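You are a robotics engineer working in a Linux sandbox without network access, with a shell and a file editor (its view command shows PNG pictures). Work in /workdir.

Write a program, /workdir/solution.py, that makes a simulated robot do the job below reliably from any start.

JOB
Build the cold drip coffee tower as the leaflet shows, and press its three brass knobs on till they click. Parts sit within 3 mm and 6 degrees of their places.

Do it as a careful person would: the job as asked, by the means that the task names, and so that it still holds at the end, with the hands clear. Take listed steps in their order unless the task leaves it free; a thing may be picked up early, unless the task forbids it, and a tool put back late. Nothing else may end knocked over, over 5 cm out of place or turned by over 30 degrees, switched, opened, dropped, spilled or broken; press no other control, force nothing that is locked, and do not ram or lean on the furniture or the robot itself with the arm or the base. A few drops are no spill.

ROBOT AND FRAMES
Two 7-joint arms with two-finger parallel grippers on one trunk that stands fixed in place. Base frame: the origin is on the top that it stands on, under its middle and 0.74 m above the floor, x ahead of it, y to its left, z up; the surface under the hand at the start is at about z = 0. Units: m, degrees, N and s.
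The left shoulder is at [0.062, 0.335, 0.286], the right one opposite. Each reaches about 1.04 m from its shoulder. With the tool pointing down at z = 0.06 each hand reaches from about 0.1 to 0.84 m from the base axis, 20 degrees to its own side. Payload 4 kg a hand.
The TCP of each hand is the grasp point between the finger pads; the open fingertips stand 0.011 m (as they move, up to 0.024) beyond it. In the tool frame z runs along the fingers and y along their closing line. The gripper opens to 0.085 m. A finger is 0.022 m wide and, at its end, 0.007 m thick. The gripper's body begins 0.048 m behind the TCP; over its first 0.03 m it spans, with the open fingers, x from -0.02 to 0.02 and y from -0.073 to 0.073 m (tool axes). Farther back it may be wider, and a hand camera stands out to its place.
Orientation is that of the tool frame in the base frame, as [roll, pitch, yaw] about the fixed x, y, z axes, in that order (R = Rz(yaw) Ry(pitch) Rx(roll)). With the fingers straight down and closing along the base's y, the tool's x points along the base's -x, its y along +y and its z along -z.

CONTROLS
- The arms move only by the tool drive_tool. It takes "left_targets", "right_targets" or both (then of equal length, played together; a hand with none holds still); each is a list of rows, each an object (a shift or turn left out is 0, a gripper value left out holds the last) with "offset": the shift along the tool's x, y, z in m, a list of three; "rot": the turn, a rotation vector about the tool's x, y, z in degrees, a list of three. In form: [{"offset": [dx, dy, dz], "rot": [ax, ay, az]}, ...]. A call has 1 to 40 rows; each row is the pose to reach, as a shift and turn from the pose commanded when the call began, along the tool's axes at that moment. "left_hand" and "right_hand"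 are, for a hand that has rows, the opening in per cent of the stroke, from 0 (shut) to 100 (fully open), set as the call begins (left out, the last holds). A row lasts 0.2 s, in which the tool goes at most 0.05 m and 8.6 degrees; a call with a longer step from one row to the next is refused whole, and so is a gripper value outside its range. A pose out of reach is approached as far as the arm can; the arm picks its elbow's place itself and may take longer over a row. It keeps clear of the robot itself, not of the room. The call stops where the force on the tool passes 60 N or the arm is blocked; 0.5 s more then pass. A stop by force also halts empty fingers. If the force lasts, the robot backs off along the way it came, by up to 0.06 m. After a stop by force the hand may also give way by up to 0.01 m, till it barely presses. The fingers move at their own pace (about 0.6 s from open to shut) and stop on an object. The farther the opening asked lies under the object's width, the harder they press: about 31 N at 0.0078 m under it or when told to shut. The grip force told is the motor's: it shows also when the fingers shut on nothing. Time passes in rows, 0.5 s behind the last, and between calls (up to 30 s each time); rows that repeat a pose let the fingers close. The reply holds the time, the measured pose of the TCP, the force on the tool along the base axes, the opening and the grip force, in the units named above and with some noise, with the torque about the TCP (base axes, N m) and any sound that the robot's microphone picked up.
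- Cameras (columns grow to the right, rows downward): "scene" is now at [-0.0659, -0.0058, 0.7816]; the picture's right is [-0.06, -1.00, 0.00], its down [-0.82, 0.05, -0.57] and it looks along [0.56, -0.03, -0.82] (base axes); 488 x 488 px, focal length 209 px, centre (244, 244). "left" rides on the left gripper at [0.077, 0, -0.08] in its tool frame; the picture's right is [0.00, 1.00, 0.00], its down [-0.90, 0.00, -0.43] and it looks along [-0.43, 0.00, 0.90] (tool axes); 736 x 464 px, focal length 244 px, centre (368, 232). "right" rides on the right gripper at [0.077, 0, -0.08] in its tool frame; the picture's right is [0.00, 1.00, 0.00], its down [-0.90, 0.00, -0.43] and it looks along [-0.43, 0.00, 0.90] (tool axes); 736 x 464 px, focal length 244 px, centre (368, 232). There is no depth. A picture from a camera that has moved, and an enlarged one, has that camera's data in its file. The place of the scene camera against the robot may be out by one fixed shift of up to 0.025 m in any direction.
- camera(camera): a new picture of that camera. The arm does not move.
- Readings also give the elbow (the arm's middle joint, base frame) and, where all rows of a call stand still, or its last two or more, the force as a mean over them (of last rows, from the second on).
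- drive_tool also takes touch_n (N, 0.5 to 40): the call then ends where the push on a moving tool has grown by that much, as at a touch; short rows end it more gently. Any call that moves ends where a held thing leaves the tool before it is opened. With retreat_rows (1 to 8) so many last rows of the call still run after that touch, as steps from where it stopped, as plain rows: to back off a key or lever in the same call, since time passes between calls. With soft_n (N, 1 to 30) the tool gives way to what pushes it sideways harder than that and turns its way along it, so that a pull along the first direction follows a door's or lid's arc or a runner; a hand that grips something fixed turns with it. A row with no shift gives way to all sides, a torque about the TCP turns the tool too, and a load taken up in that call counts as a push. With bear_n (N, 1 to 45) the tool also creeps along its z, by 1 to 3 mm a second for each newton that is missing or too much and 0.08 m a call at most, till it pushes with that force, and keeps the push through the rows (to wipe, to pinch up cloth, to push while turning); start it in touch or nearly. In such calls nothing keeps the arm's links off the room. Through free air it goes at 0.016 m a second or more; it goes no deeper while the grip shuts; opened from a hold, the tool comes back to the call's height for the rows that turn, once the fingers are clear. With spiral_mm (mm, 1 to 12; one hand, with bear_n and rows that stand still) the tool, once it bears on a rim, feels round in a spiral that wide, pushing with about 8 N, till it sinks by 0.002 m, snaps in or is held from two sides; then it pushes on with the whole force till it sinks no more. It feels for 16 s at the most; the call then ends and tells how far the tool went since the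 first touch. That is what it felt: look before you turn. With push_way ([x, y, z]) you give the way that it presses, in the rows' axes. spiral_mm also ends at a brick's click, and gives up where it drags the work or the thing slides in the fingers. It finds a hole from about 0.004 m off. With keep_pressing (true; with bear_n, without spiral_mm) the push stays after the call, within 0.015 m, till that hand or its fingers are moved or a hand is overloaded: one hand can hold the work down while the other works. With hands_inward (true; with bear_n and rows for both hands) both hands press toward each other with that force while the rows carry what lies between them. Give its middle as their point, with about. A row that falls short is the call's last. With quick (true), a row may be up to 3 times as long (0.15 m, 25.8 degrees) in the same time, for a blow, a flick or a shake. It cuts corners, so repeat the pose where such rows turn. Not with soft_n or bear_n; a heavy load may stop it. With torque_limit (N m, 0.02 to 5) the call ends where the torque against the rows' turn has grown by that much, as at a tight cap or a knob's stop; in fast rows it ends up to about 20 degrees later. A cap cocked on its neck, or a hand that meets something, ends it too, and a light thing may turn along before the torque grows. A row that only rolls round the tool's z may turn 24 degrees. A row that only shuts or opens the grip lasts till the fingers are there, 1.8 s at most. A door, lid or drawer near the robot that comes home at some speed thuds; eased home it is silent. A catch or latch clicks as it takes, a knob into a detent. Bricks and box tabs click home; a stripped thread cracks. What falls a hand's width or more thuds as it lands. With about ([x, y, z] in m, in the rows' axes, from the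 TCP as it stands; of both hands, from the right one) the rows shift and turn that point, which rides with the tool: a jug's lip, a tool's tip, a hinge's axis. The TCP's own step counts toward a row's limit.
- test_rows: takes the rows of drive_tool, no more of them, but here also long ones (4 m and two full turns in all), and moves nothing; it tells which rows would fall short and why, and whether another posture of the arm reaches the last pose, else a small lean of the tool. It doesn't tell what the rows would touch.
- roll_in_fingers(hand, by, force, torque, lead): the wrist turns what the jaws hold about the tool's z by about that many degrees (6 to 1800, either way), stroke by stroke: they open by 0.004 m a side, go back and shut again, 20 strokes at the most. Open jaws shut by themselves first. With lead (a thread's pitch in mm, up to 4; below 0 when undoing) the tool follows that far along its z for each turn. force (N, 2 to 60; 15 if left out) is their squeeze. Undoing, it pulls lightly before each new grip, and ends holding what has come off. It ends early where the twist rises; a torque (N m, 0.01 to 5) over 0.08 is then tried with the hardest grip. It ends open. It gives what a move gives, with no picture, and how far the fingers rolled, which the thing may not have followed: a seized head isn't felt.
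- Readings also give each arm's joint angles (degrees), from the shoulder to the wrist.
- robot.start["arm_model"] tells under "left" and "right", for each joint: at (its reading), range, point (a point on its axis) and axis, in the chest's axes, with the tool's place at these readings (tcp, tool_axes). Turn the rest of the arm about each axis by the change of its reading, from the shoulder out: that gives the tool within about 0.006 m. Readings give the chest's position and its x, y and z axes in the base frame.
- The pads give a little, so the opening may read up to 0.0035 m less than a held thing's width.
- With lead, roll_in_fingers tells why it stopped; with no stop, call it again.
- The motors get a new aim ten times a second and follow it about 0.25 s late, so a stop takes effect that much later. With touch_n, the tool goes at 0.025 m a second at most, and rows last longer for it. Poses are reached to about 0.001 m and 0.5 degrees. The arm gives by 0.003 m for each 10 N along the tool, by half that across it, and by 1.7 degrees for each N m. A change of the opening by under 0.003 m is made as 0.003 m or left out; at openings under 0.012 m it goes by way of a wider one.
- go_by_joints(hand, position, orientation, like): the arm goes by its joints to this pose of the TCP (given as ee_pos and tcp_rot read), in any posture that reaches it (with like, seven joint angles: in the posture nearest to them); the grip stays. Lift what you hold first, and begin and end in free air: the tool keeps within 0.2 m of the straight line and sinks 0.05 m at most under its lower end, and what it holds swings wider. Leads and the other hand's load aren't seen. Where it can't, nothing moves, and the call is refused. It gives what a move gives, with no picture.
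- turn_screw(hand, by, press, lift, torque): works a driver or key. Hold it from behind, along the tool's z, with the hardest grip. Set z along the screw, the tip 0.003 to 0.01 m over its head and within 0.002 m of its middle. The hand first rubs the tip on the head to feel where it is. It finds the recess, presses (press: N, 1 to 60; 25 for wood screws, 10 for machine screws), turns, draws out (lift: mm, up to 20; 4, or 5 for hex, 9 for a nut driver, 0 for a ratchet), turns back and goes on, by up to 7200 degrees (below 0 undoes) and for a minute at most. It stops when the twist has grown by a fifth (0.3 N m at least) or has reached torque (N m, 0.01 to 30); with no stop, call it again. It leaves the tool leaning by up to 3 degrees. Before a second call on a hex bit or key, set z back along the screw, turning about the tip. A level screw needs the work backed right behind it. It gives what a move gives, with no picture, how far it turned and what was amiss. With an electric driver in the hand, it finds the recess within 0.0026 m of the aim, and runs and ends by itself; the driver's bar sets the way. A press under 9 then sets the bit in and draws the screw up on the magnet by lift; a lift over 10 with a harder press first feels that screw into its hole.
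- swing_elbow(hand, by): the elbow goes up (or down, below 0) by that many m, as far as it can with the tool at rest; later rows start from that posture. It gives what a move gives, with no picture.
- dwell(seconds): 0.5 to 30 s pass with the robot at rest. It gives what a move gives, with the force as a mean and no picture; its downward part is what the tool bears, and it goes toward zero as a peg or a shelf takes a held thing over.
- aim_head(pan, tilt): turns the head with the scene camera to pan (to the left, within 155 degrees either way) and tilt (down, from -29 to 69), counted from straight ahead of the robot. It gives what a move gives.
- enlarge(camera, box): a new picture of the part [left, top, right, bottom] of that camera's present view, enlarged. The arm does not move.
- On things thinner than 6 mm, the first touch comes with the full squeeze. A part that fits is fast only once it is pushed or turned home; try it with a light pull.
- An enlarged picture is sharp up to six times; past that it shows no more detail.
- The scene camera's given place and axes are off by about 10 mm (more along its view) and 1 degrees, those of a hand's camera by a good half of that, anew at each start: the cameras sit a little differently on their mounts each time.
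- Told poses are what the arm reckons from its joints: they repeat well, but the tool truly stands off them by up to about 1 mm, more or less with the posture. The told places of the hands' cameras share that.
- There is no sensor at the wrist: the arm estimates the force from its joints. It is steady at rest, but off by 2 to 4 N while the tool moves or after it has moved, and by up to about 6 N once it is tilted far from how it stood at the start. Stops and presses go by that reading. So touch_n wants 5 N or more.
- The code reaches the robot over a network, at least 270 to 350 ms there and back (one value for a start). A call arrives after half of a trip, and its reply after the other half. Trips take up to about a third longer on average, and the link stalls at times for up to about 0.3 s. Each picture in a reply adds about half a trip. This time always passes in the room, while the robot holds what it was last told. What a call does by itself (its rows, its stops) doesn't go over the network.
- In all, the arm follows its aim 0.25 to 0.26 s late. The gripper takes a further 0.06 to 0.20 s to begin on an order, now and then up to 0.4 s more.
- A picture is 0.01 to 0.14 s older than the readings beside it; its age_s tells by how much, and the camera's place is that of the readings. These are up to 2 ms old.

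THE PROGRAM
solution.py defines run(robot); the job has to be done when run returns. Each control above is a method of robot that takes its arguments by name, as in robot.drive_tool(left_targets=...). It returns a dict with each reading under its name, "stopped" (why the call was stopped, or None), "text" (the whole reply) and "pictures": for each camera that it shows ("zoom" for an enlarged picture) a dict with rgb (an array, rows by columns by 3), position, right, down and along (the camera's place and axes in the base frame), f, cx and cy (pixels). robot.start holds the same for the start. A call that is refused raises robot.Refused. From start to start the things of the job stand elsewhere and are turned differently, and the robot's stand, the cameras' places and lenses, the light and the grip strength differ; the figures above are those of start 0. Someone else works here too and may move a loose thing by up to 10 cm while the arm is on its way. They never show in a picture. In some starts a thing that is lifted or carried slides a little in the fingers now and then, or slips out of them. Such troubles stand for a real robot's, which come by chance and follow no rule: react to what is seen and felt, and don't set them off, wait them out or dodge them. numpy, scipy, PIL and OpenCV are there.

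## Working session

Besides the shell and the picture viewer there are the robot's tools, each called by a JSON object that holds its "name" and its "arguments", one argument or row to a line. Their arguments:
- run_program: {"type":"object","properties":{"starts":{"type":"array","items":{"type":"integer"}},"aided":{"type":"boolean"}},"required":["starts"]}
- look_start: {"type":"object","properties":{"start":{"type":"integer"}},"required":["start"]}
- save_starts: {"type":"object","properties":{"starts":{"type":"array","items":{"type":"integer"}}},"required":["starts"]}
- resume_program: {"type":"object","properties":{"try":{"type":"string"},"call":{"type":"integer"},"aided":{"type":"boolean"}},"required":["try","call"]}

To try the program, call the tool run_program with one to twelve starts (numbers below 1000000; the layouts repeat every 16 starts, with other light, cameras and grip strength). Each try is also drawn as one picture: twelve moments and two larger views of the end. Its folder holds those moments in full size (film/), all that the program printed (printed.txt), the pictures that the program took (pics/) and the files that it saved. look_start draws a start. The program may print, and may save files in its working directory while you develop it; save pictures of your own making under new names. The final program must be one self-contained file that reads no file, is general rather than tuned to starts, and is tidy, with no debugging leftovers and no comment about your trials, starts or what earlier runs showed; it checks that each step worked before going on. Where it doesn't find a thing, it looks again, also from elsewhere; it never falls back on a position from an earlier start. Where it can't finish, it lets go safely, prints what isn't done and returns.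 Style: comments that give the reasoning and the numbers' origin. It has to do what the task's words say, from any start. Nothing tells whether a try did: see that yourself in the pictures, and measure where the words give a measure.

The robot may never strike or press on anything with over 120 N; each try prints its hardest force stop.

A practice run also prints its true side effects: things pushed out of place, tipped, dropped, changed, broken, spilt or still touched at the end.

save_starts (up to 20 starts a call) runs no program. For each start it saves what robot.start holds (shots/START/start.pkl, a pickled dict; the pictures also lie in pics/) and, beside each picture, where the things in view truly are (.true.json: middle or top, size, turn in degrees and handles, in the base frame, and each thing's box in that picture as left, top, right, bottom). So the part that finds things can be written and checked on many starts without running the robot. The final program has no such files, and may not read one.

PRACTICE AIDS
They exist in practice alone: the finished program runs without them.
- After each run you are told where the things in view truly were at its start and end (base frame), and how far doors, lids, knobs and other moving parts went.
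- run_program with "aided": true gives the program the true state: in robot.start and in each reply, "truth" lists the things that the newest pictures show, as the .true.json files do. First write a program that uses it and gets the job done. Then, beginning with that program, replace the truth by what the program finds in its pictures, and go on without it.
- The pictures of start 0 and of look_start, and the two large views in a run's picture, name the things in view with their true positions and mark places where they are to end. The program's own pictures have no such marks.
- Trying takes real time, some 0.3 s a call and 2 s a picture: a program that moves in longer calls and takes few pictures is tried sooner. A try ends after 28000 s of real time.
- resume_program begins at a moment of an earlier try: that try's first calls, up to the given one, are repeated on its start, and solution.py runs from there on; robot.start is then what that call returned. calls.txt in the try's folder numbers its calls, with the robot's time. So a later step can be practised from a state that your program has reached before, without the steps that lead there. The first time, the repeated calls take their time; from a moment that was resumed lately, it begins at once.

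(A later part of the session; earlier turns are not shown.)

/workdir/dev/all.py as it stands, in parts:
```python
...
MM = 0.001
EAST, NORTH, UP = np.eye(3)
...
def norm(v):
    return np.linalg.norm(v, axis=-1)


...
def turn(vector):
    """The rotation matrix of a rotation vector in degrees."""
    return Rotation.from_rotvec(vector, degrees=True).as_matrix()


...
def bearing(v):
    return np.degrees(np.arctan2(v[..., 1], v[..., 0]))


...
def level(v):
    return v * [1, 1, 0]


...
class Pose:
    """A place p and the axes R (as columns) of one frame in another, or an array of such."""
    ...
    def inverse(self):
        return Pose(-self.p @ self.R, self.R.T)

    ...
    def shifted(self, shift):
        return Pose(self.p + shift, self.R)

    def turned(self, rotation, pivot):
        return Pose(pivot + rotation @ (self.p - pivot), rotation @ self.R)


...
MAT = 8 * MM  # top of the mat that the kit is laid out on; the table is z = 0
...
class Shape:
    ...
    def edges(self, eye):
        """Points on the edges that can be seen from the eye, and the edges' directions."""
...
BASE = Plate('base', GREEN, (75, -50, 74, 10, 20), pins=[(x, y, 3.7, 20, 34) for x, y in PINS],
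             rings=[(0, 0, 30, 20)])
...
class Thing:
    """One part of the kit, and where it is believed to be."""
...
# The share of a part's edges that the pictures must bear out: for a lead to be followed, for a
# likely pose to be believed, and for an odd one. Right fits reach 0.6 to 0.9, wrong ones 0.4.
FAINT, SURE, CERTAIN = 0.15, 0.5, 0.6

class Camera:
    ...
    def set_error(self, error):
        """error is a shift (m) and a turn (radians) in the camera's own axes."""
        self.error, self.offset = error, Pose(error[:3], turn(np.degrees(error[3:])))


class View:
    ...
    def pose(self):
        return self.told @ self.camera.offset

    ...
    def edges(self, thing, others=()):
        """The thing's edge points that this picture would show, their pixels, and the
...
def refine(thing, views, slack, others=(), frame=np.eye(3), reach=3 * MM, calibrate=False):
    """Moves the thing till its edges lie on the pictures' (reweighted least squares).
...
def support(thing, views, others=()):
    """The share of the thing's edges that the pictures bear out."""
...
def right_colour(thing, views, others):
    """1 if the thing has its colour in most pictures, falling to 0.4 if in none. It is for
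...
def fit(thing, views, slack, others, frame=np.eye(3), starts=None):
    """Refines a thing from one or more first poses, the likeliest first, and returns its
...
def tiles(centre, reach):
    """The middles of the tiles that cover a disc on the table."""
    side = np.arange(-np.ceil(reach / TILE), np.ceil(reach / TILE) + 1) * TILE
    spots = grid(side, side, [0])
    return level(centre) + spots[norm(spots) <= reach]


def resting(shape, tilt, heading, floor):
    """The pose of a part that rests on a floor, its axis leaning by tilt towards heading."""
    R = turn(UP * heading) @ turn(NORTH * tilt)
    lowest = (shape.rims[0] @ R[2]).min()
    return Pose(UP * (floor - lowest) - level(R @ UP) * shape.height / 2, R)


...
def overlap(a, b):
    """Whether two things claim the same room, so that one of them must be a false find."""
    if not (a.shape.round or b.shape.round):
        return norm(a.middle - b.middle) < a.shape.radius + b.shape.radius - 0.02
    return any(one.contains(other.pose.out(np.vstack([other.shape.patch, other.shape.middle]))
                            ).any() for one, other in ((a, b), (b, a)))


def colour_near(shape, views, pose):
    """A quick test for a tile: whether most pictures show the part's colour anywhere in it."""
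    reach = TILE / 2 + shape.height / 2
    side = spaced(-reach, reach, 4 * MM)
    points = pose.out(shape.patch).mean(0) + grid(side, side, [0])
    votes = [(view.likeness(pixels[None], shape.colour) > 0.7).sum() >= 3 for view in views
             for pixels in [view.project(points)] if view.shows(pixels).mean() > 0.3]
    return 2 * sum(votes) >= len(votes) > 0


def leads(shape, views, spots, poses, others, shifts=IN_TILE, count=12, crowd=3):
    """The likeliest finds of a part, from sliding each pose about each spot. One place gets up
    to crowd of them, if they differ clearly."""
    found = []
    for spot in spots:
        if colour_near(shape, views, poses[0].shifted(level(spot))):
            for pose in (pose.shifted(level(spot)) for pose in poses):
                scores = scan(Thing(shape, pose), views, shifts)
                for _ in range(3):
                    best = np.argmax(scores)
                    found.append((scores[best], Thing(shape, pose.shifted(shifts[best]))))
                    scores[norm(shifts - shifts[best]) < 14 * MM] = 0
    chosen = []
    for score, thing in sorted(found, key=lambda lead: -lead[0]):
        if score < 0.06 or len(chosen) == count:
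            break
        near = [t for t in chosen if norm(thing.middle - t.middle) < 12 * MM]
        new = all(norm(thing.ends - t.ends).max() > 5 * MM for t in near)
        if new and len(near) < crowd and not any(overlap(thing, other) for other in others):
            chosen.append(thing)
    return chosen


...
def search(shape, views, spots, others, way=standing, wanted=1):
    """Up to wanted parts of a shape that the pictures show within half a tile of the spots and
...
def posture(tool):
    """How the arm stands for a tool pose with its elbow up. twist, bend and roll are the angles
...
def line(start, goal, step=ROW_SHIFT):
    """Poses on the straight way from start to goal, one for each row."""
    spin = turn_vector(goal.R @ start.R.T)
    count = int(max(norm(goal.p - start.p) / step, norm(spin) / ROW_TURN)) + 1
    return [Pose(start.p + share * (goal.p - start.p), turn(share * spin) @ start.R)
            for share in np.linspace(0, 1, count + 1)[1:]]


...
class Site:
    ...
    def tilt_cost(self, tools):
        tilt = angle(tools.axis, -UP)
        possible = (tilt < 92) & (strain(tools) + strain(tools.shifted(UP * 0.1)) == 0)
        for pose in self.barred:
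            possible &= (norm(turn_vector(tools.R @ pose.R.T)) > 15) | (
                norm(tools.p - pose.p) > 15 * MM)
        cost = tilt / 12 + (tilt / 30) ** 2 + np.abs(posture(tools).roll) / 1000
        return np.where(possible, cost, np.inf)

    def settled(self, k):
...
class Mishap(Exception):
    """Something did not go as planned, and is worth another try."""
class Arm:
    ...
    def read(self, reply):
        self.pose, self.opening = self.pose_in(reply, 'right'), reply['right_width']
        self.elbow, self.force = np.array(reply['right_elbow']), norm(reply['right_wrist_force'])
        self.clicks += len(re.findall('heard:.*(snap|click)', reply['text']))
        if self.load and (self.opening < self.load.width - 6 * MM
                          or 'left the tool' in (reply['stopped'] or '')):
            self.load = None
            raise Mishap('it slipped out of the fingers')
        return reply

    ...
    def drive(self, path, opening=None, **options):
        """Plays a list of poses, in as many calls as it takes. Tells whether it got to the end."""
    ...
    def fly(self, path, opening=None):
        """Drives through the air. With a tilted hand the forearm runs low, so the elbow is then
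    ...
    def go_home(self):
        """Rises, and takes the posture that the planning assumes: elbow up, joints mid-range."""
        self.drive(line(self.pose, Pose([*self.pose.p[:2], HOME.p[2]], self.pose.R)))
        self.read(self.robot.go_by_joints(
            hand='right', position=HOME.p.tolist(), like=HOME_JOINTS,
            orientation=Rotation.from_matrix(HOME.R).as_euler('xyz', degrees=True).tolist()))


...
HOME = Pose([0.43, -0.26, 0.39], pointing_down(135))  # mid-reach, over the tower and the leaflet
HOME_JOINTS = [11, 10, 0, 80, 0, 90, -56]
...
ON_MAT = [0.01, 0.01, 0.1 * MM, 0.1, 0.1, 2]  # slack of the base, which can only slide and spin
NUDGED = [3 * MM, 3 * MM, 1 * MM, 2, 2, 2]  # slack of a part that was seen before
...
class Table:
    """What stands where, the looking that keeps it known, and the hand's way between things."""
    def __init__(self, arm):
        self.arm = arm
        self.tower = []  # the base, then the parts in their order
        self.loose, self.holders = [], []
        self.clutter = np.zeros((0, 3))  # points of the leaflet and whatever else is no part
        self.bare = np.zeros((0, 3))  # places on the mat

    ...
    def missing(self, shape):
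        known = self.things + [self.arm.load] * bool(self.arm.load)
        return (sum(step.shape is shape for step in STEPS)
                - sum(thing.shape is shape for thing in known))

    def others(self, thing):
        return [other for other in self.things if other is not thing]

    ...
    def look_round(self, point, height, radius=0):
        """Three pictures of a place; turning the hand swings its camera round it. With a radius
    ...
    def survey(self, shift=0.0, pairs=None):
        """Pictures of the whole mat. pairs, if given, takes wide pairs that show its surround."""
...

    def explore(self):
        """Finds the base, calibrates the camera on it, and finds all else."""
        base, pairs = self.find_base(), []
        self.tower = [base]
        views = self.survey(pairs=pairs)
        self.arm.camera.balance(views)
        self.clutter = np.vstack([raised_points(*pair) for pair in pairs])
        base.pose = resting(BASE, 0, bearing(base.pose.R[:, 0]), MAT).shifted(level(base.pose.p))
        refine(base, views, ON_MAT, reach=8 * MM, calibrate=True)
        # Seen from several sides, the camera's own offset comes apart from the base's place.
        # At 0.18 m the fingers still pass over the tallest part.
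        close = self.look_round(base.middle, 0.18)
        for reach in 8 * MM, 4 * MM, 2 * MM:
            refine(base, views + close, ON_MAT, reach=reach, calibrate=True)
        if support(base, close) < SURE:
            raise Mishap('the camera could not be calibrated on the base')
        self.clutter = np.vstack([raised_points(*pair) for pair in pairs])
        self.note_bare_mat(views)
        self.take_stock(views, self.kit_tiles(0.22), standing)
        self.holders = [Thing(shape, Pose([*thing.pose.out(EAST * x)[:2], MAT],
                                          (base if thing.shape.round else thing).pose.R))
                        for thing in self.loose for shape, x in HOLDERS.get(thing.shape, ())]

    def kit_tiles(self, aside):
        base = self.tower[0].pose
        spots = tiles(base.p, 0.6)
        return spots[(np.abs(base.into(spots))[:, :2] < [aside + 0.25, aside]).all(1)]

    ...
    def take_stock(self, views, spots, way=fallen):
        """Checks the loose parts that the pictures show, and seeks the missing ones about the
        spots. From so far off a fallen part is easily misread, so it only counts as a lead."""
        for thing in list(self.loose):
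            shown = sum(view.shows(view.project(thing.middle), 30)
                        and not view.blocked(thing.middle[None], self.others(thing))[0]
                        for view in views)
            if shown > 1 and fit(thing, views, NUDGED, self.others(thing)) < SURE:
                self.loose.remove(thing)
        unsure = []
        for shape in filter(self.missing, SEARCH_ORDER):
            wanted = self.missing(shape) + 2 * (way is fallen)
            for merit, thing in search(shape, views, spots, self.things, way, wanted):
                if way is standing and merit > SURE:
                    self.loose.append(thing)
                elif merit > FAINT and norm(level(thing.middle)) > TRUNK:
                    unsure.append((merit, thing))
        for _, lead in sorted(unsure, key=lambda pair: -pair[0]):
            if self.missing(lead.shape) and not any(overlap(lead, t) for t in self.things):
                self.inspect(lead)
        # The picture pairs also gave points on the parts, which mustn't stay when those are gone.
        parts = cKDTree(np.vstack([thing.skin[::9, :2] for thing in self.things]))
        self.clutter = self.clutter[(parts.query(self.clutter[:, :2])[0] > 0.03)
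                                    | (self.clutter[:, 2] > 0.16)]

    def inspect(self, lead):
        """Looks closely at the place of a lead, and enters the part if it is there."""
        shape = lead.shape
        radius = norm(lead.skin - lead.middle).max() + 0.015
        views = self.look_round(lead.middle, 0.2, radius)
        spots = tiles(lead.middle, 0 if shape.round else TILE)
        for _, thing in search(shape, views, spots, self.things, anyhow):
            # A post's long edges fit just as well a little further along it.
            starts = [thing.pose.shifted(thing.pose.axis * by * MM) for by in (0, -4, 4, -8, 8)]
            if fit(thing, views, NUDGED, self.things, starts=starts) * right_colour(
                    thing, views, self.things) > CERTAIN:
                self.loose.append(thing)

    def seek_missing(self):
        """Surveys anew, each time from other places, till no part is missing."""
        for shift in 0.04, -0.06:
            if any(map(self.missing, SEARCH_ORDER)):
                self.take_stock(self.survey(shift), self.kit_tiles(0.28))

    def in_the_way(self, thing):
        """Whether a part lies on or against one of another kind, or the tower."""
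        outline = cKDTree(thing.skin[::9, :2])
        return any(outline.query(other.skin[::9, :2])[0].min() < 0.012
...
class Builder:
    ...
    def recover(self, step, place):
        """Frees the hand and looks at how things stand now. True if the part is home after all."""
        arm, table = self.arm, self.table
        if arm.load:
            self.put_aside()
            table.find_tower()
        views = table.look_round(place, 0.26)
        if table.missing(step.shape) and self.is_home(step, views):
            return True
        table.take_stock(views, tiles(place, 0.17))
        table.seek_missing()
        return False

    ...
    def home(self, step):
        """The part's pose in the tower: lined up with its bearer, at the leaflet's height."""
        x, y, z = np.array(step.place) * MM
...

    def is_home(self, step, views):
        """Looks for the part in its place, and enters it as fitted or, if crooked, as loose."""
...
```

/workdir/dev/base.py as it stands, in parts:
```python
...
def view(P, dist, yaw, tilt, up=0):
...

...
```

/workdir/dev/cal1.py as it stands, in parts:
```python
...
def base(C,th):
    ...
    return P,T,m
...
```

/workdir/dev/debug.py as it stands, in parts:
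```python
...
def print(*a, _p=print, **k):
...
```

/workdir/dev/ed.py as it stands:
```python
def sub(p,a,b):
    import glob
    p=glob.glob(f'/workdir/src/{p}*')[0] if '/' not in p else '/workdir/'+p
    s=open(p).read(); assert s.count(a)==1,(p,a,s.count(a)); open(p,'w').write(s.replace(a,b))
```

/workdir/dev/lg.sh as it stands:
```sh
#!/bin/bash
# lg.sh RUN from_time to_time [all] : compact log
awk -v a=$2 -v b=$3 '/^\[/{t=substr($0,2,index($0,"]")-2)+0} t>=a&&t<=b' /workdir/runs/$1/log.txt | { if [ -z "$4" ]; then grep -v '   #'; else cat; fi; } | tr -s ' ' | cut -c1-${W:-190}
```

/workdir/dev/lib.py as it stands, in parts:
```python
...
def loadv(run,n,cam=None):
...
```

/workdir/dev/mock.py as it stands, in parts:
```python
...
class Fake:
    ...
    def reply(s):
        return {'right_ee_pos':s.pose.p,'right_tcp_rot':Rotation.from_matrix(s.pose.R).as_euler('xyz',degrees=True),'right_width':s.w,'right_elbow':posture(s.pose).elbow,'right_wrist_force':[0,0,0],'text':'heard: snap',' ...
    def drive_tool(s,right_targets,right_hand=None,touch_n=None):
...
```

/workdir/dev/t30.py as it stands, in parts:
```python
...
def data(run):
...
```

```bash
cd /workdir/dev && for f in ../runs/01[457]*/log.txt; do awk -v f=$f '/PRINT [a-z ]*: /{m=$0; w=1} w&&/FIT[0-9]+ \[[0-9]+, /{sub(/.*PRINT /,"",m); x=$0; sub(/moved \[[^]]*\]/,"",x); print substr(f,9,11), m, "|", x; w=0}' $f; done | tr -s ' ' | grep -E "slipped|not seen" | cut -c1-170 | sort -k2,3 | awk '{print}' | sed 's/it slipped out of the fingers/slip/; s/err \[[^]]*\]//' | cut -c1-125; for s in 70 71 72 73; do echo == $s; grep -A1 -E "FAULT (drop|bel|tow)|PRINT|SEARCH.*s $|PLAN.*(rest|cost +[1-9][0-9]|take tilt [1-9][0-9])" ../runs/017_start$s/log.txt | awk '/^\[/{t=substr($0,2,index($0,"]")-2)+0} t>100' | grep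 -v -E "   #|^--|FIT|SEARCH|====" | tr -s ' ' | cut -c1-200; done | tail -n +9
```

```text
015_start43 beaker: slip | [ 129.8] FIT2 [18, 19, 20] 0.23 beaker [509.3 -98.8 65. ] tilt 0.0  true tilt 0
015_start46 beaker: slip | [ 129.0] FIT2 [18, 19, 20] 0.19 beaker [ 473.5 -134.6 65. ] tilt 0.0  true tilt 0
017_start72 beaker: slip | [ 143.9] FIT2 [18, 19, 20] 0.22 beaker [ 474.2 -135.4 65. ] tilt 0.0  true tilt 90
014_start39 bowl: slip | [ 496.4] FIT58 [60, 61, 62] 0.00 bowl [509.4 -98.6 254. ] tilt 0.0 
015_start42 bowl: slip | [ 584.6] FIT70 [68, 69, 70] 0.34 bowl [438.2 -99.1 254. ] tilt 0.0  true tilt 0
015_start47 bowl: slip | [ 628.5] FIT76 [72, 73, 74] 0.31 bowl [509.2 -99.6 254. ] tilt 0.0  true tilt 114
015_start18 cup: slip | [ 255.4] FIT22 [33, 34, 35] 0.27 cup [ 474. -134.4 153. ] tilt 0.0  true tilt 0
015_start24 cup: slip | [ 250.8] FIT22 [33, 34, 35] 0.21 cup [ 474.5 -132.7 153. ] tilt 0.0  true tilt 90
015_start46 cup: slip | [ 315.8] FIT28 [37, 38, 39] 0.29 cup [ 473.5 -134.3 153. ] tilt 0.0  true tilt 0
015_start51 cup: slip | [ 301.9] FIT26 [37, 38, 39] 0.24 cup [509.2 -99.8 153. ] tilt 0.0  true tilt 180
017_start71 cup: slip | [ 267.9] FIT22 [33, 34, 35] 0.26 cup [508.5 -99.2 153. ] tilt 0.0  true tilt 0
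017_start72 cup: slip | [ 503.7] FIT30 [46, 47, 48] 0.39 cup [ 473.9 -135.2 153. ] tilt 0.0  true tilt 0
015_start18 knob: slip | [ 537.1] FIT62 [66, 67, 68] 0.00 knob [ 440.6 -166.9 241.5] tilt 0.0  true tilt 0
015_start18 knob: slip | [ 634.1] FIT76 [76, 77, 78] 0.24 knob [ 511.2 -165.3 241.5] tilt 0.0  true tilt 0
015_start43 knob: it is not seen in its place | [ 674.1] FIT83 [82, 83, 84] 0.28 knob [ 545.9 -129.4 241.5] tilt 0.0  true ti
015_start43 knob: slip | [ 458.3] FIT53 [59, 60, 61] 0.00 knob [ 476.2 -131.3 241.5] tilt 0.0  true tilt 0
015_start43 knob: slip | [ 555.8] FIT67 [69, 70, 71] 0.00 knob [ 545.8 -129.8 241.5] tilt 0.0  true tilt 0
015_start46 knob: slip | [ 610.0] FIT67 [73, 74, 75] 0.00 knob [ 510.6 -165.1 241.5] tilt 0.0  true tilt 135
015_start47 knob: slip | [ 533.4] FIT63 [61, 62, 63] 0.00 knob [ 545.9 -130.7 241.5] tilt 0.0  true tilt 0
015_start49 knob: slip | [ 544.2] FIT59 [66, 67, 68] 0.24 knob [407.5 8.9 241.5] tilt 0.0  true tilt 0
017_start64 knob: slip | [ 639.1] FIT61 [65, 66, 67] 0.32 knob [ 475.6 -131.3 241.5] tilt 0.0  true tilt 0
017_start66 knob: slip | [ 740.2] FIT64 [74, 75, 76] 0.00 knob [441.6 -97.5 241.5] tilt 0.0  true tilt 0
017_start69 knob: slip | [ 487.6] FIT56 [60, 61, 62] 0.00 knob [ 475.6 -131.2 241.5] tilt 0.0  true tilt 0
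017_start69 knob: slip | [ 592.5] FIT68 [70, 71, 72] 0.28 knob [478.2 -61.3 241.5] tilt 0.0  true tilt 0
017_start70 knob: slip | [ 824.3] FIT81 [87, 88, 89] 0.00 knob [511.8 -93.9 241.5] tilt 0.0  true tilt 0
017_start71 knob: slip | [ 545.9] FIT52 [59, 60, 61] 0.00 knob [ 475.1 -131.6 241.5] tilt 0.0  true tilt 0
017_start71 knob: slip | [ 680.9] FIT68 [72, 73, 74] 0.00 knob [ 546.2 -129.4 241.5] tilt 0.0  true tilt 0
017_start64 lid: slip | [ 854.7] FIT88 [87, 88, 89] 0.00 lid [509.2 -98.2 299. ] tilt 0.0  true tilt 0
017_start66 lid: slip | [ 938.0] FIT86 [93, 94, 95] 0.00 lid [ 474. -134. 299.] tilt 0.0  true tilt 0
017_start73 lid: slip | [ 962.8] FIT95 [101, 102, 103] 0.00 lid [509.4 -99.5 299. ] tilt 0.0  true tilt 0
014_start35 long post: it is not seen in its place | [ 190.9] FIT13 [26, 27, 28] 0.76 long post [477.7 -61.1 90.9] tilt 0.1 
014_start36 long post: it is not seen in its place | [ 201.0] FIT13 [26, 27, 28] 0.71 long post [477.4 -61.9 91.3] tilt 0.1 
014_start37 long post: it is not seen in its place | [ 190.6] FIT13 [26, 27, 28] 0.79 long post [477.7 -62.2 90.9] tilt 0.1 
014_start38 long post: it is not seen in its place | [ 200.9] FIT13 [26, 27, 28] 0.66 long post [442.2 -26.7 91.4] tilt 0.3 
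015_start44 long post: slip | [ 184.1] FIT10 [25, 26, 27] 0.78 long post [ 477.2 -131.9 91. ] tilt 0.0  true tilt 0
017_start64 long post: slip | [ 170.3] FIT6 [21, 22, 23] 0.19 long post [ 476.1 -131.6 90.5] tilt 0.0  true tilt 90
017_start66 long post: slip | [ 169.5] FIT6 [21, 22, 23] 0.20 long post [ 440.5 -167.2 90.5] tilt 0.0  true tilt 90
017_start67 long post: slip | [ 197.9] FIT10 [24, 25, 26] 0.36 long post [478.3 -63.2 90.5] tilt 0.0  true tilt 0
015_start42 needle: slip | [ 648.7] FIT77 [75, 76, 77] 0.21 needle [438.3 -99. 255. ] tilt 0.0  true tilt 28
015_start44 needle: it is not seen in its place | [ 763.1] FIT82 [87, 88, 89] 0.73 needle [510.8 -98.9 255.9] tilt 0.7  true 
017_start69 needle: it is not seen in its place | [ 998.3] FIT103 [108, 109, 110] 0.70 needle [510.9 -99.9 256.4] tilt 2.7  t
017_start69 needle: slip | [ 853.0] FIT92 [96, 97, 98] 0.00 needle [509.4 -98.4 255. ] tilt 0.0  true tilt 86
017_start72 needle: slip | [1006.1] FIT84 [99, 100, 101] 0.00 needle [ 474.3 -135.6 255. ] tilt 0.0  true tilt 86
015_start24 shelf: slip | [ 546.5] FIT56 [64, 65, 66] 0.21 shelf [ 464.5 -141.5 227. ] tilt 0.0  true tilt 0
015_start44 shelf: slip | [ 269.1] FIT20 [35, 36, 37] 0.08 shelf [ 500.9 -107.8 133. ] tilt 0.0  true tilt 12
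015_start45 shelf: slip | [ 466.8] FIT54 [56, 57, 58] 0.28 shelf [ 429.5 -106.9 227. ] tilt 0.0  true tilt 0
015_start48 shelf: slip | [ 707.1] FIT61 [69, 70, 71] 0.26 shelf [ 500.3 -106.6 227. ] tilt 0.0  true tilt 0
015_start49 shelf: slip | [ 447.9] FIT48 [56, 57, 58] 0.00 shelf [429.8 -36. 227. ] tilt 0.0  true tilt 0
015_start51 shelf: slip | [ 231.5] FIT18 [30, 31, 32] 0.17 shelf [ 500.2 -107.8 133. ] tilt 0.0  true tilt 7
017_start67 shelf: slip | [ 629.2] FIT59 [62, 63, 64] 0.00 shelf [ 500.5 -108.3 227. ] tilt 0.0  true tilt 0
017_start68 shelf: slip | [ 496.6] FIT48 [55, 56, 57] 0.00 shelf [ 499.8 -107.5 227. ] tilt 0.0  true tilt 0
017_start73 shelf: slip | [ 562.0] FIT50 [62, 63, 64] 0.00 shelf [ 499.8 -108.4 227. ] tilt 0.0  true tilt 0
015_start42 short post: slip | [ 301.6] FIT30 [39, 40, 41] 0.00 short post [ 405.6 -131.2 191. ] tilt 0.0  true tilt 0
015_start45 short post: slip | [ 390.6] FIT43 [49, 50, 51] 0.18 short post [ 475.1 -129.6 191. ] tilt 0.0  true tilt 0
015_start47 short post: slip | [ 313.0] FIT30 [39, 40, 41] 0.22 short post [ 476.5 -131.7 191. ] tilt 0.0  true tilt 0
015_start50 short post: slip | [ 347.9] FIT38 [45, 46, 47] 0.15 short post [ 511.3 -164.9 191. ] tilt 0.0  true tilt 0
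017_start67 short post: slip | [ 480.1] FIT40 [49, 50, 51] 0.29 short post [478.2 -63. 191. ] tilt 0.0  true tilt 0
017_start70 short post: slip | [ 529.5] FIT46 [59, 60, 61] 0.00 short post [442.3 -94.9 191. ] tilt 0.0  true tilt 0
014_start36 sieve: it is not seen in its place | [ 316.1] FIT30 [41, 42, 43] 0.60 sieve [508. -98.7 169.3] tilt 0.1 
014_start37 sieve: slip | [ 290.0] FIT27 [39, 40, 41] 0.43 sieve [509.4 -98.8 169.8] tilt 0.0 
015_start18 sieve: slip | [ 310.8] FIT29 [40, 41, 42] 0.36 sieve [ 474.5 -134.8 170. ] tilt 0.0  true tilt 106
015_start24 sieve: slip | [ 384.8] FIT32 [44, 45, 46] 0.26 sieve [ 473.9 -133. 170. ] tilt 0.0  true tilt 0
015_start44 sieve: slip | [ 361.8] FIT32 [45, 46, 47] 0.34 sieve [509.7 -99.8 170. ] tilt 0.0  true tilt 127
015_start48 sieve: slip | [ 285.6] FIT26 [36, 37, 38] 0.22 sieve [508.4 -97.6 170. ] tilt 0.0  true tilt 106
015_start49 sieve: slip | [ 311.4] FIT29 [40, 41, 42] 0.31 sieve [437.9 -27.2 170. ] tilt 0.0  true tilt 0
015_start51 sieve: slip | [ 475.4] FIT45 [55, 56, 57] 0.45 sieve [ 509.7 -100.3 170. ] tilt 0.0  true tilt 84
017_start70 sieve: slip | [ 383.1] FIT33 [45, 46, 47] 0.59 sieve [477. -64.2 212.1] tilt 2.7  true tilt 23
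017_start73 sieve: slip | [ 283.6] FIT26 [36, 37, 38] 0.32 sieve [ 508.3 -100. 170. ] tilt 0.0  true tilt 0
[ 488.1] FAULT belief moved short post [ 4. 33.3 0. ]
[ 509.9] FAULT drop short post 0 [234.6 40.3 160.2]
[ 514.6] PRINT short post: it slipped out of the fingers
 0.86 short post [234.7 41. 61.7] tilt 0.1 err [0.7 0. 0.7] true tilt 0 
 0.95 short post [234.5 41. 62.4] tilt 0.0 err [ 0.5 -0. 1.4] true tilt 0
 0.96 short post [286.6 -24.5 62.2] tilt 0.1 err [0.6 0.5 1.2] true tilt 0
[ 803.9] FAULT drop knob 0 [325.1 118.3 118.7]
[ 808.8] PRINT knob: it slipped out of the fingers
 0.82 knob [324.8 119.9 17.3] tilt 0.6 err [-118.2 145.9 -224.7] true tilt 0 
 0.93 knob [325.1 119.9 18.4] tilt 0.5 err [-117.9 145.9 -223.6] true tilt 0
[ 963.8] PRINT The tower is built.
== 71
[ 245.3] FAULT drop cup 36 [ 599.7 -201.3 102.8]
[ 250.4] PRINT cup: it slipped out of the fingers
 0.84 cup [ 615.2 -176.7 37.2] tilt 0.5 err [-0.8 -0.7 -1.8] true tilt 0 
 0.85 cup [ 615.4 -176.7 38.5] tilt 0.4 err [-0.6 -0.7 -0.5] true tilt 0
[ 523.3] FAULT drop knob 63 [301.1 47.5 60.2]
[ 527.9] PRINT knob: it slipped out of the fingers
 0.75 knob [318.2 38.5 17. ] tilt 1.1 err [-0.8 -1.5 -1. ] true tilt 0 
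 0.90 knob [318.3 38.7 17.9] tilt 0.3 err [-0.7 -1.3 -0.1] true tilt 0
[ 660.8] FAULT drop knob 0 [ 369.8 -101.8 162. ]
[ 665.9] PRINT knob: it slipped out of the fingers
 0.70 knob [ 369.1 -101.7 16.9] tilt 1.2 err [-107.9 29.3 -225.1] true tilt 0 
 0.90 knob [ 369. -101.8 17.9] tilt 0.4 err [-108. 29.2 -224.1] true tilt 0
[ 770.9] FAULT belief moved needle [-40.9 -42.8 0. ]
[ 781.8] PRINT needle: it is no longer where it was
 0.70 needle [405.4 -4.9 44.6] tilt 1.8 err [-1.6 -1.9 -0.4] true tilt 0 
 0.79 needle [406. -4.1 45.3] tilt 0.3 err [-1. -1.1 0.3] true tilt 0
[ 880.7] PRINT The tower is built.
== 72
[ 114.9] FAULT drop beaker 64 [ 555. -104. 107.7]
[ 119.9] PRINT beaker: it slipped out of the fingers
 0.88 cup [ 643.9 -204.6 38.7] tilt 0.3 err [-0.1 -1.6 -0.3] true tilt 0 
 0.56 beaker [ 549. -242. 32.6] tilt 89.7 err [-0. -3. -3.4] true tilt 90 
 0.79 cup [ 644. -204.6 38.9] tilt 0.2 err [-0. -1.6 -0.1] true tilt 0
 0.61 beaker [ 549.7 -240.4 35.6] tilt 89.0 err [ 0.7 -1.4 -0.4] true tilt 90
[ 236.2] PLAN beaker [ 549.7 -240.4 35.6] tilt 89.0 err [ 0.7 -1.4 -0.4] true tilt 90 cost 15.40 hold 0.0 w 56 pitch 90 rest [616.2 -78.4 35.9] tilt 90 take tilt 10 head -69 leave tilt 0 head 130 32.4
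[ 300.2] PLAN beaker [617. -79.1 36.2] tilt 90.8 err [-1. -0.1 0.2] true tilt 90 cost 12.32 hold 0.0 w 56 pitch 45 HOME take tilt 46 head 129 leave tilt 45 head 65 1.5s
[ 479.0] FAULT drop cup 64 [ 632.1 -223.7 94.8]
[ 484.0] PRINT cup: it slipped out of the fingers
 0.91 cup [ 651.3 -187.9 38.3] tilt 0.3 err [ 0.3 -1.9 -0.7] true tilt 0 
 0.77 cup [ 651.6 -187.7 38.8] tilt 0.1 err [ 0.6 -1.7 -0.2] true tilt 0
[ 576.4] FAULT belief moved sieve [ -5.8 -16.7 0. ]
[ 576.4] PLAN sieve [ 746.3 -279.6 38. ] tilt 0.2 err [ -5.7 -18.6 1. ] true tilt 0 cost 4.70 hold 2.8 w 14 pitch 10 HOME take tilt 10 head 180 leave tilt 10 head -155 2.5s
[ 584.0] PRINT sieve: it is no longer where it was
 0.90 sieve [ 752.4 -262.7 38.3] tilt 0.6 err [ 0.4 -1.7 1.3] true tilt 0 
 0.87 sieve [ 752.3 -262.7 38.3] tilt 0.2 err [ 0.3 -1.7 1.3] true tilt 0
[ 626.2] PLAN sieve [ 752.3 -262.7 38.3] tilt 0.2 err [ 0.3 -1.7 1.3] true tilt 0 cost 4.73 hold 2.8 w 14 pitch 10 HOME take tilt 10 head -168 leave tilt 10 head -155 2.2s
[ 715.8] FAULT tower belief moved [-17.8 1.3 0. ]
[ 732.4] PRINT short post: the shelf is not where it was
[ 982.2] FAULT drop needle 46 [338.5 -42.8 123.6]
[ 987.0] PRINT needle: it slipped out of the fingers
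 0.70 needle [ 326.3 -127.1 13.8] tilt 84.6 err [ 0.3 -1.1 0.8] true tilt 86 
 0.79 needle [ 326.3 -126.9 13. ] tilt 83.5 err [ 0.3 -0.9 0. ] true tilt 86
[1033.8] PLAN needle [ 326.4 -127.1 13.6] tilt 84.8 err [ 0.4 -1.1 0.6] true tilt 86 cost 35.51 hold 3.0 w 14 pitch 75 rest [ 606.6 -257.5 13.4] tilt 86 take tilt 14 head -130 leave tilt 11 head 113 1
[1085.2] PLAN needle [ 606.5 -256.8 13.3] tilt 85.5 err [-0.5 0.2 0.3] true tilt 86 cost 25.21 hold 4.3 w 14 pitch 45 rest [372. -39.7 45. ] tilt 0 take tilt 41 head -67 leave tilt 45 head -5 17.0s
[1134.5] PRINT needle: the block is not where it was
[1249.9] PRINT The tower is built.
== 73
[ 221.9] PLAN cup [ 811.9 -177.8 39.6] tilt 0.9 err [-1.1 -0.8 0.6] true tilt 0 cost 4.16 hold 0.0 w 54 pitch 20 HOME take tilt 19 head -160 leave tilt 20 head -155 0.9s
[ 264.9] FAULT drop sieve 0 [638.4 -30.7 143.7]
[ 269.3] PRINT sieve: it slipped out of the fingers
 0.87 sieve [638.6 -31.3 37.2] tilt 0.5 err [-0.4 -1.3 0.2] true tilt 0 
 0.88 sieve [638.5 -31. 37.4] tilt 0.1 err [-0.5 -1. 0.4] true tilt 0
[ 349.1] PRINT sieve: it is no longer where it was
 0.82 sieve [ 696.7 -100.6 37.2] tilt 0.3 err [-0.3 -0.6 0.2] true tilt 0 
 0.88 sieve [ 696.7 -100.4 37.5] tilt 0.2 err [-0.3 -0.4 0.5] true tilt 0
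[ 540.2] FAULT drop shelf 0 [278.8 103.4 108.2]
[ 545.0] PRINT shelf: it slipped out of the fingers
 0.81 shelf [299.4 119.6 26. ] tilt 11.7 err [ 0.4 -1.4 0. ] true tilt 12 
 0.77 shelf [299.2 119.7 26.4] tilt 12.1 err [ 0.2 -1.3 0.4] true tilt 12
[ 595.1] PLAN shelf [299.2 119.7 26.4] tilt 12.1 err [ 0.2 -1.3 0.4] true tilt 12 cost 11.99 hold 10.5 w 41 pitch 10 HOME take tilt 2 head -45 leave tilt 10 head -45 0.5s
[ 628.9] FAULT belief moved knob [-70.9 54. 0. ]
[ 638.4] PRINT knob: it is no longer where it was
 0.82 knob [399.7 -53.2 17.8] tilt 1.7 err [-0.3 -1.2 -0.2] true tilt 0 
 0.87 knob [399.5 -53.1 17.8] tilt 1.0 err [-0.5 -1.1 -0.2] true tilt 0
[ 741.3] PRINT knob: it is no longer where it was
 0.86 knob [449.3 11.3 17.2] tilt 1.0 err [49.3 63.3 -0.8] true tilt 0 
 0.91 knob [449.6 11.4 17.6] tilt 0.3 err [49.6 63.4 -0.4] true tilt 0
[ 784.2] PLAN knob [399.2 -53.2 17.4] tilt 1.2 err [-0.8 -1.2 -0.6] true tilt 0 cost 5.86 hold 0.0 w 18 pitch 10 HOME take tilt 11 head -82 leave tilt 10 head -95 3.5s
[ 937.5] FAULT drop lid 45 [406.2 146.9 86.2]
[ 943.3] PRINT lid: it slipped out of the fingers
 0.80 lid [406.8 177.6 21.6] tilt 1.0 err [-0.2 -1.4 -0.4] true tilt 0 
 0.88 lid [406.7 177.8 22.6] tilt 0.7 err [-0.3 -1.2 0.6] true tilt 0
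[1020.0] PRINT The tower is built.
```

```bash
cd /workdir/dev && cat > /tmp/e.py <<'EOF'
import sys; sys.path.insert(0,'/workdir/dev')
from ed import sub
sub('40','''likely pose to be believed, and for an odd one. Right fits reach 0.6 to 0.9, wrong ones 0.4.
FAINT, SURE, CERTAIN = 0.15, 0.5, 0.6''','''likely pose to be believed, and for any pose. Right fits reach 0.6 to 0.9; a wrong one gets
# about 0.3, but 0.55 if it is the best of thousands.
FAINT, SURE, CERTAIN = 0.15, 0.5, 0.65''')
sub('70','''        base.pose = resting(BASE, 0, bearing(base.pose.R[:, 0]), MAT).shifted(level(base.pose.p))
        refine(base, views, ON_MAT, reach=8 * MM, calibrate=True)
        # Seen from several sides, the camera's own offset comes apart from the base's place.
        # At 0.18 m the fingers still pass over the tallest part.
        close = self.look_round(base.middle, 0.18)
        for reach in 8 * MM, 4 * MM, 2 * MM:
            refine(base, views + close, ON_MAT, reach=reach, calibrate=True)
        if support(base, close) < SURE:
            raise Mishap('the camera could not be calibrated on the base')
''','''        # Seen from several sides, the camera's own offset comes apart from the base's place.
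        self.calibrate(base, views + self.look_round(base.middle, 0.18))
''')
sub('70','''    def explore(self):
''','''    def calibrate(self, base, views):
        """Fits the camera's place on its mount and the base's on the mat. Edges draw a fit from
        some 20 mm only, so other first guesses are tried till every picture agrees."""
        middle, heading = level(base.middle), bearing(base.pose.R[:, 0])
        guesses = sorted(product((0, -0.015, 0.015), repeat=3), key=np.count_nonzero)
        for guess, spin in product(guesses, (0, 180)):
            self.arm.camera.set_error(np.r_[guess, 0, 0, 0])
            R = turn(UP * (heading + spin))
            base.pose = Pose(middle - R @ level(BASE.middle) + UP * MAT, R)
            for reach in 24, 12, 4, 2:
                refine(base, views, ON_MAT, reach=reach * MM, calibrate=True)
            merits = [support(base, [view]) for view in views if len(view.edges(base)[0]) > 100]
            if min(merits, default=0) > SURE and np.mean(merits) > CERTAIN:
                return
        raise Mishap('the camera could not be calibrated on the base')

    def explore(self):
''')
sub('70','''        self.loose, self.holders = [], []
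''','''        self.loose, self.holders = [], []
        self.doubtful = []  # finds that will do only if no better one turns up, with their merits
''')
sub('70','''    def others(self, thing):
''','''    def may_be(self, thing):
        """Whether a find is of a missing kind and has its room to itself."""
        return self.missing(thing.shape) and not any(overlap(thing, t) for t in self.things)

    def others(self, thing):
''')
sub('70','''        for _, lead in sorted(unsure, key=lambda pair: -pair[0]):
            if self.missing(lead.shape) and not any(overlap(lead, t) for t in self.things):
                self.inspect(lead)
''','''        for lead in filter(self.may_be, ranked(unsure)):
            self.inspect(lead)
''')
sub('70','''            if fit(thing, views, NUDGED, self.things, starts=starts) * right_colour(
                    thing, views, self.things) > CERTAIN:
                self.loose.append(thing)
''','''            merit = fit(thing, views, NUDGED, self.things, starts=starts)
            merit *= right_colour(thing, views, self.things)
            if merit > CERTAIN:
                self.loose.append(thing)
            elif merit > SURE:
                self.doubtful.append((merit, thing))
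''')
sub('70','''                self.take_stock(self.survey(shift), self.kit_tiles(0.28))
''','''                self.take_stock(self.survey(shift), self.kit_tiles(0.28))
        for thing in filter(self.may_be, ranked(self.doubtful)):
            self.loose.append(thing)
        self.doubtful = []
''')
sub('45','''def colour_near(''','''def ranked(finds):
    """The things out of pairs of a merit and a thing, best first."""
    return [thing for _, thing in sorted(finds, key=lambda find: -find[0])]


def colour_near(''')
sub('45','''    for score, thing in sorted(found, key=lambda lead: -lead[0]):
        if score < 0.06 or len(chosen) == count:
            break
''','''    for thing in ranked(find for find in found if find[0] > 0.06):
        if len(chosen) == count:
            break
''')
sub('70','''        for _ in range(3):
            if arm.fly(route''','''        for tries in range(4):
            # The arm goes its own way among the postures, and may wind a joint up to its stop.
            if arm.flipped or tries == 2:
                arm.go_home()
            if arm.fly(route''')
sub('60','''        self.clicks += len''','''        self.flipped = reply['right_joint angles'][5] < 0  # the wrist has bent the other way
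        self.clicks += len''')
sub('60','''        self.drive(line(self.pose, Pose([*self.pose.p[:2], HOME.p[2]], self.pose.R)))
        self.read(self.robot.go_by_joints(
            hand='right', position=HOME.p.tolist(), like=HOME_JOINTS,
''','''        over = Pose([*self.pose.p[:2], max(self.pose.p[2], HOME.p[2])], self.pose.R)
        # On its way by the joints the tool may sink 0.05 m, and its load swings wider still.
        high = Pose(HOME.p + UP * 0.1, self.pose.R)
        self.drive(line(self.pose, over) + line(over, high))
        self.read(self.robot.go_by_joints(
            hand='right', position=high.p.tolist(), like=HOME_JOINTS,
''')
sub('50','''        cost = tilt / 12 + (tilt / 30) ** 2 + np.abs(posture(tools).roll) / 1000
        return np.where(possible, cost, np.inf)
''','''        arm = posture(tools)
        awkward = np.maximum(30 - arm.bend, 0) / 4 + np.abs(arm.roll) / 1000
        return np.where(possible, tilt / 12 + (tilt / 30) ** 2 + awkward, np.inf)
''')
sub('80','''        if table.missing(step.shape) and self.is_home(step, views):
''','''        was_over = norm(level(place - self.home(step).p)) < 0.07
        if was_over and table.missing(step.shape) and self.is_home(step, views):
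''')
sub('dev/mock.py',"'right_wrist_force':[0,0,0],","'right_wrist_force':[0,0,0],'right_joint angles':[1]*7,")
EOF
python /tmp/e.py; cat > t31.py <<'EOF'
from t30 import *
import time,types
runs=sorted(r.split('/')[-1] for r in glob.glob('/workdir/runs/01[4-7]_*') if '017_start65' not in r); rng=np.random.default_rng(int(sys.argv[1]))
for it in range(int(sys.argv[2])):
    run=rng.choice(runs); cam,V,C,b=data(run); true=loadv(run,20).camera; v1=loadv(run,1,cam)
    e=rng.normal(size=6)*[.011,.011,.02,.016,.016,.016]; X=Pose(e[:3],turn(np.degrees(e[3:])))
    for v in V+C+[v1]: v.told=v.told@true.offset@X.inverse()
    cam.set_error(np.zeros(6)); F=search(BASE,[v1],tiles(b.middle,.1),[]); b=F[0][1]
    if it%2: b.pose=b.pose.turned(turn(UP*180),b.middle)
    T=Table(types.SimpleNamespace(camera=cam)); t0=time.time()
    try: T.calibrate(b,V+C)
    except Mishap: print('MISHAP')
    M=[support(b,[v]) for v in V+C if len(v.edges(b)[0])>100]; fl=Thing(BASE,b.pose.turned(turn(UP*180),b.middle))
    print(run,(e[:3]*1e3).round(),f'{bearing(b.pose.R[:,0]):.1f} n{len(M)} min {min(M):.2f} mean {np.mean(M):.2f} flipped {np.mean([support(fl,[v]) for v in V+C]):.2f}','FAIL' if norm(cam.error[:3]-e[:3])>.002 else '',f'{time.time()-t0:.0f}s',flush=True)
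EOF
export OMP_NUM_THREADS=1; timeout 550 python t31.py 3 20 > a.txt 2>&1 & timeout 550 python t31.py 4 20 > b.txt 2>&1; wait; cat a.txt b.txt; W=200 ./lg.sh 017_start72 1085 1250
```

```text
017_start66 [-28.   5. -11.] 134.9 n9 min 0.77 mean 0.85 flipped 0.56  34s
MISHAP
014_start37 [ -3. -10.  66.] -132.3 n9 min 0.15 mean 0.32 flipped 0.27 FAIL 69s
016_start59 [-12.  -4.  10.] 135.0 n9 min 0.83 mean 0.90 flipped 0.62  1s
016_start56 [ 0. 17. 11.] 134.9 n9 min 0.79 mean 0.89 flipped 0.59  2s
015_start42 [-3. -3. 20.] 135.0 n9 min 0.74 mean 0.84 flipped 0.58  1s
015_start51 [ 6.  1. 13.] 135.0 n9 min 0.80 mean 0.88 flipped 0.59  3s
015_start47 [ 3.  8. -9.] 135.0 n9 min 0.72 mean 0.83 flipped 0.57  2s
017_start67 [15.  8.  4.] 135.0 n9 min 0.77 mean 0.85 flipped 0.57  3s
017_start64 [  6.  -2. -16.] 135.0 n9 min 0.79 mean 0.87 flipped 0.59  1s
015_start43 [  5. -18.   1.] 135.0 n8 min 0.71 mean 0.84 flipped 0.56  3s
015_start42 [  8.  13. -43.] 135.0 n9 min 0.74 mean 0.84 flipped 0.58  1s
017_start67 [ 17. -13.   7.] 135.0 n9 min 0.77 mean 0.85 flipped 0.57  3s
014_start36 [-19.  19.  15.] 135.1 n9 min 0.78 mean 0.84 flipped 0.57  1s
015_start44 [ -7.  -9. -16.] 135.0 n9 min 0.78 mean 0.87 flipped 0.62  5s
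017_start64 [  2.   6. -25.] 135.0 n9 min 0.79 mean 0.87 flipped 0.59  1s
016_start59 [ 8.  2. -6.] 135.0 n9 min 0.83 mean 0.90 flipped 0.62  3s
014_start35 [ 1. -1. 11.] 135.0 n9 min 0.81 mean 0.86 flipped 0.59  1s
016_start62 [ 16. -22.  -7.] 135.1 n9 min 0.79 mean 0.85 flipped 0.56  3s
014_start34 [ 12. -14. -20.] 135.0 n9 min 0.79 mean 0.88 flipped 0.59  1s
017_start71 [23. -2. 15.] 135.1 n9 min 0.73 mean 0.83 flipped 0.55  2s
016_start61 [-2. 18. 13.] 135.0 n9 min 0.82 mean 0.87 flipped 0.60  7s
017_start71 [  2. -18.   5.] 135.1 n9 min 0.73 mean 0.83 flipped 0.55  3s
014_start39 [-16.  25. -38.] 135.0 n9 min 0.82 mean 0.87 flipped 0.59  14s
017_start64 [-7. -7.  8.] 135.0 n9 min 0.79 mean 0.87 flipped 0.59  3s
017_start68 [-10.   9. -42.] 135.0 n9 min 0.76 mean 0.85 flipped 0.57  1s
016_start52 [11.  2. 20.] 135.1 n8 min 0.72 mean 0.85 flipped 0.55  3s
015_start47 [10. -2. 15.] 135.0 n9 min 0.72 mean 0.83 flipped 0.57  2s
015_start18 [-9. -6. -5.] 135.0 n9 min 0.82 mean 0.87 flipped 0.59  3s
015_start44 [  5. -10.  -7.] 135.0 n9 min 0.79 mean 0.87 flipped 0.62  1s
017_start70 [15. -4.  3.] 135.0 n9 min 0.80 mean 0.87 flipped 0.59  3s
014_start41 [ -0.   3. -20.] 135.0 n9 min 0.79 mean 0.85 flipped 0.56  2s
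015_start48 [ 23.  -2. -24.] 135.0 n9 min 0.76 mean 0.84 flipped 0.56  3s
016_start55 [ -3. -19. -38.] 135.0 n9 min 0.67 mean 0.84 flipped 0.59  1s
014_start37 [ 27. -11.  20.] 135.0 n9 min 0.68 mean 0.82 flipped 0.55  3s
014_start39 [ -9. -13.  -0.] 135.0 n9 min 0.81 mean 0.87 flipped 0.59  1s
014_start38 [ 2. 13. 10.] 135.0 n9 min 0.80 mean 0.86 flipped 0.59  3s
014_start36 [ 9.  4. 16.] 135.1 n9 min 0.78 mean 0.84 flipped 0.57  1s
016_start62 [15.  1.  4.] 135.1 n9 min 0.80 mean 0.85 flipped 0.56  3s
016_start62 [  1. -10.   9.] 135.1 n9 min 0.79 mean 0.86 flipped 0.56  1s
015_start46 [ 1. 25. 43.] 135.0 n9 min 0.83 mean 0.88 flipped 0.58  2s
[1085.2] FIT89 [107] 0.73 moved [-0.1 0.7 -0.1] needle [ 606.5 -256.8 13.3] tilt 85.5 err [-0.5 0.2 0.3] true tilt 86
[1085.2] ===== needle 16
[1085.2] PLAN needle [ 606.5 -256.8 13.3] tilt 85.5 err [-0.5 0.2 0.3] true tilt 86 cost 25.21 hold 4.3 w 14 pitch 45 rest [372. -39.7 45. ] tilt 0 take tilt 41 head -67 leave tilt 45 head -5 17.0s
[1116.9] FIT90 [108] 0.70 moved [ 0.8 -1.1 -0.2] needle [ 607.3 -257.9 13.1] tilt 85.7 err [ 0.3 -0.9 0.1] true tilt 86
[1134.5] FIT91 [109] 0.67 moved [-0.2 -0.1 0.1] needle [372.2 -41.2 86.1] tilt 1.0 err [ 1.2 -0.2 1.1] true tilt 3
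[1134.5] FIT92 [109] 0.48 moved [0. 0. 0.] block [372. -39.8 19. ] tilt 0.1 
[1134.5] PRINT needle: the block is not where it was
[1136.4] FIT93 [110] 0.71 moved [-0.2 -1.6 -0.3] needle [371.2 -39.7 86.1] tilt 0.7 err [ 0.2 -0.7 1.1] true tilt 2
[1136.4] FIT94 [110] 0.52 moved [1.4 0.3 0.2] block [373.3 -39.5 19.2] tilt 0.1 
[1142.0] LOWER True [ 1.2 -0.2 1. ]
[1170.8] FIT95 [111, 112, 113] 0.54 moved [0.4 0.4 0. ] shelf [ 466.3 -143.7 227. ] tilt 0.0 err [ 0.3 -0.7 0. ] true tilt 0
[1192.1] FIT96 [114, 115, 116] 0.82 moved [ 0.1 0.2 -0.2] lid [389.7 91. 22.1] tilt 0.7 err [ 0.7 -1. 0.1] true tilt 0
[1192.1] FIT97 [114, 115, 116] 0.77 moved [1.7 0. 0.7] needle [375. -39.5 45.7] tilt 1.7 err [ 2. -1.5 0.7] true tilt 4
[1192.1] ===== needle 16
[1192.1] PLAN needle [375. -39.5 45.7] tilt 1.7 err [ 2. -1.5 0.7] true tilt 4 cost 7.66 hold 4.5 w 14 pitch 0 HOME take tilt 2 head -135 leave tilt 0 head -155 10.3s
[1207.8] FIT98 [117] 0.81 moved [-1.9 -0.1 -0.2] needle [373.2 -39.6 45.4] tilt 3.9 err [ 0.2 -1.6 0.4] true tilt 4
[1218.0] FIT99 [118] 0.77 moved [ 0.5 -0.7 -0.6] needle [ 474.6 -135.4 290.4] tilt 0.9 err [-0.4 -1.4 -0.6] true tilt 1
[1218.0] FIT100 [118] 0.77 moved [-0. -0.4 -0.1] bowl [ 474.7 -135.6 253.9] tilt 0.3 err [-0.3 -1.6 -0.1] true tilt 0
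[1223.3] LOWER True [ 0.5 -0. -0.3]
[1226.5] FIT101 [119] 0.74 moved [0.8 0.8 0.4] needle [ 475.7 -134.8 255.4] tilt 1.9 err [-0.3 -1.8 0.4] true tilt 2
[1226.5] ===== lid 17
[1226.5] PLAN lid [389.7 91. 22.1] tilt 0.7 err [ 0.7 -1. 0.1] true tilt 0 cost 0.09 hold 0.0 w 16 pitch 0 HOME take tilt 1 head -130 leave tilt 0 head -155 0.5s
[1231.8] FIT102 [120] 0.89 moved [-0.6 -0.6 -0.4] lid [389. 90.3 21.7] tilt 0.2 err [ 0. -1.7 -0.3] true tilt 0
[1241.5] FIT103 [121] 0.80 moved [-0.5 -0.5 0.1] lid [ 475.4 -135.6 326.2] tilt 1.0 err [-0.6 -1.6 0.2] true tilt 1
[1241.5] FIT104 [121] 0.78 moved [-0.4 -0.1 -0. ] bowl [ 474.5 -135.6 254. ] tilt 0.1 err [-0.5 -1.6 -0. ] true tilt 0
[1247.0] LOWER True [ 0.1 0.4 -0.6]
[1249.9] FIT105 [122] 0.85 moved [ 0. 0. -0.] lid [ 474.6 -135.6 299. ] tilt 0.1 err [-0.4 -1.6 -0. ] true tilt 0
[1249.9] PRINT The tower is built.
```

```bash
cd /workdir/dev && python - <<'EOF'
from ed import sub
sub('70','''            if min(merits, default=0) > SURE and np.mean(merits) > CERTAIN:
''','''            # The right pose averages over 0.8; turned round, the outline alone gives 0.6.
            if min(merits, default=0) > SURE and np.mean(merits) > 0.72:
''')
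EOF
cat sf.py; python sf.py 017_start72 92 94 95 91 97
```

```text
# sf.py run k k k ... : draws the fits
from lib import *
run=sys.argv[1]; ims=[]
for k in sys.argv[2:]:
    if '_' in k: run=k; continue
    d=loadfit(run,int(k))
    for v in d['V']:
        if len(v.edges(d['t'],d['O'])[0])>2: ims.append(label(draw2(v,d['t'],d['O'],420),f"{run[4:]} fit{k} v{v.n} {d['t'].shape.name} {d['merit']:.2f}"))
save('/workdir/pics/sf.png',ims,min(3,len(ims)))
```

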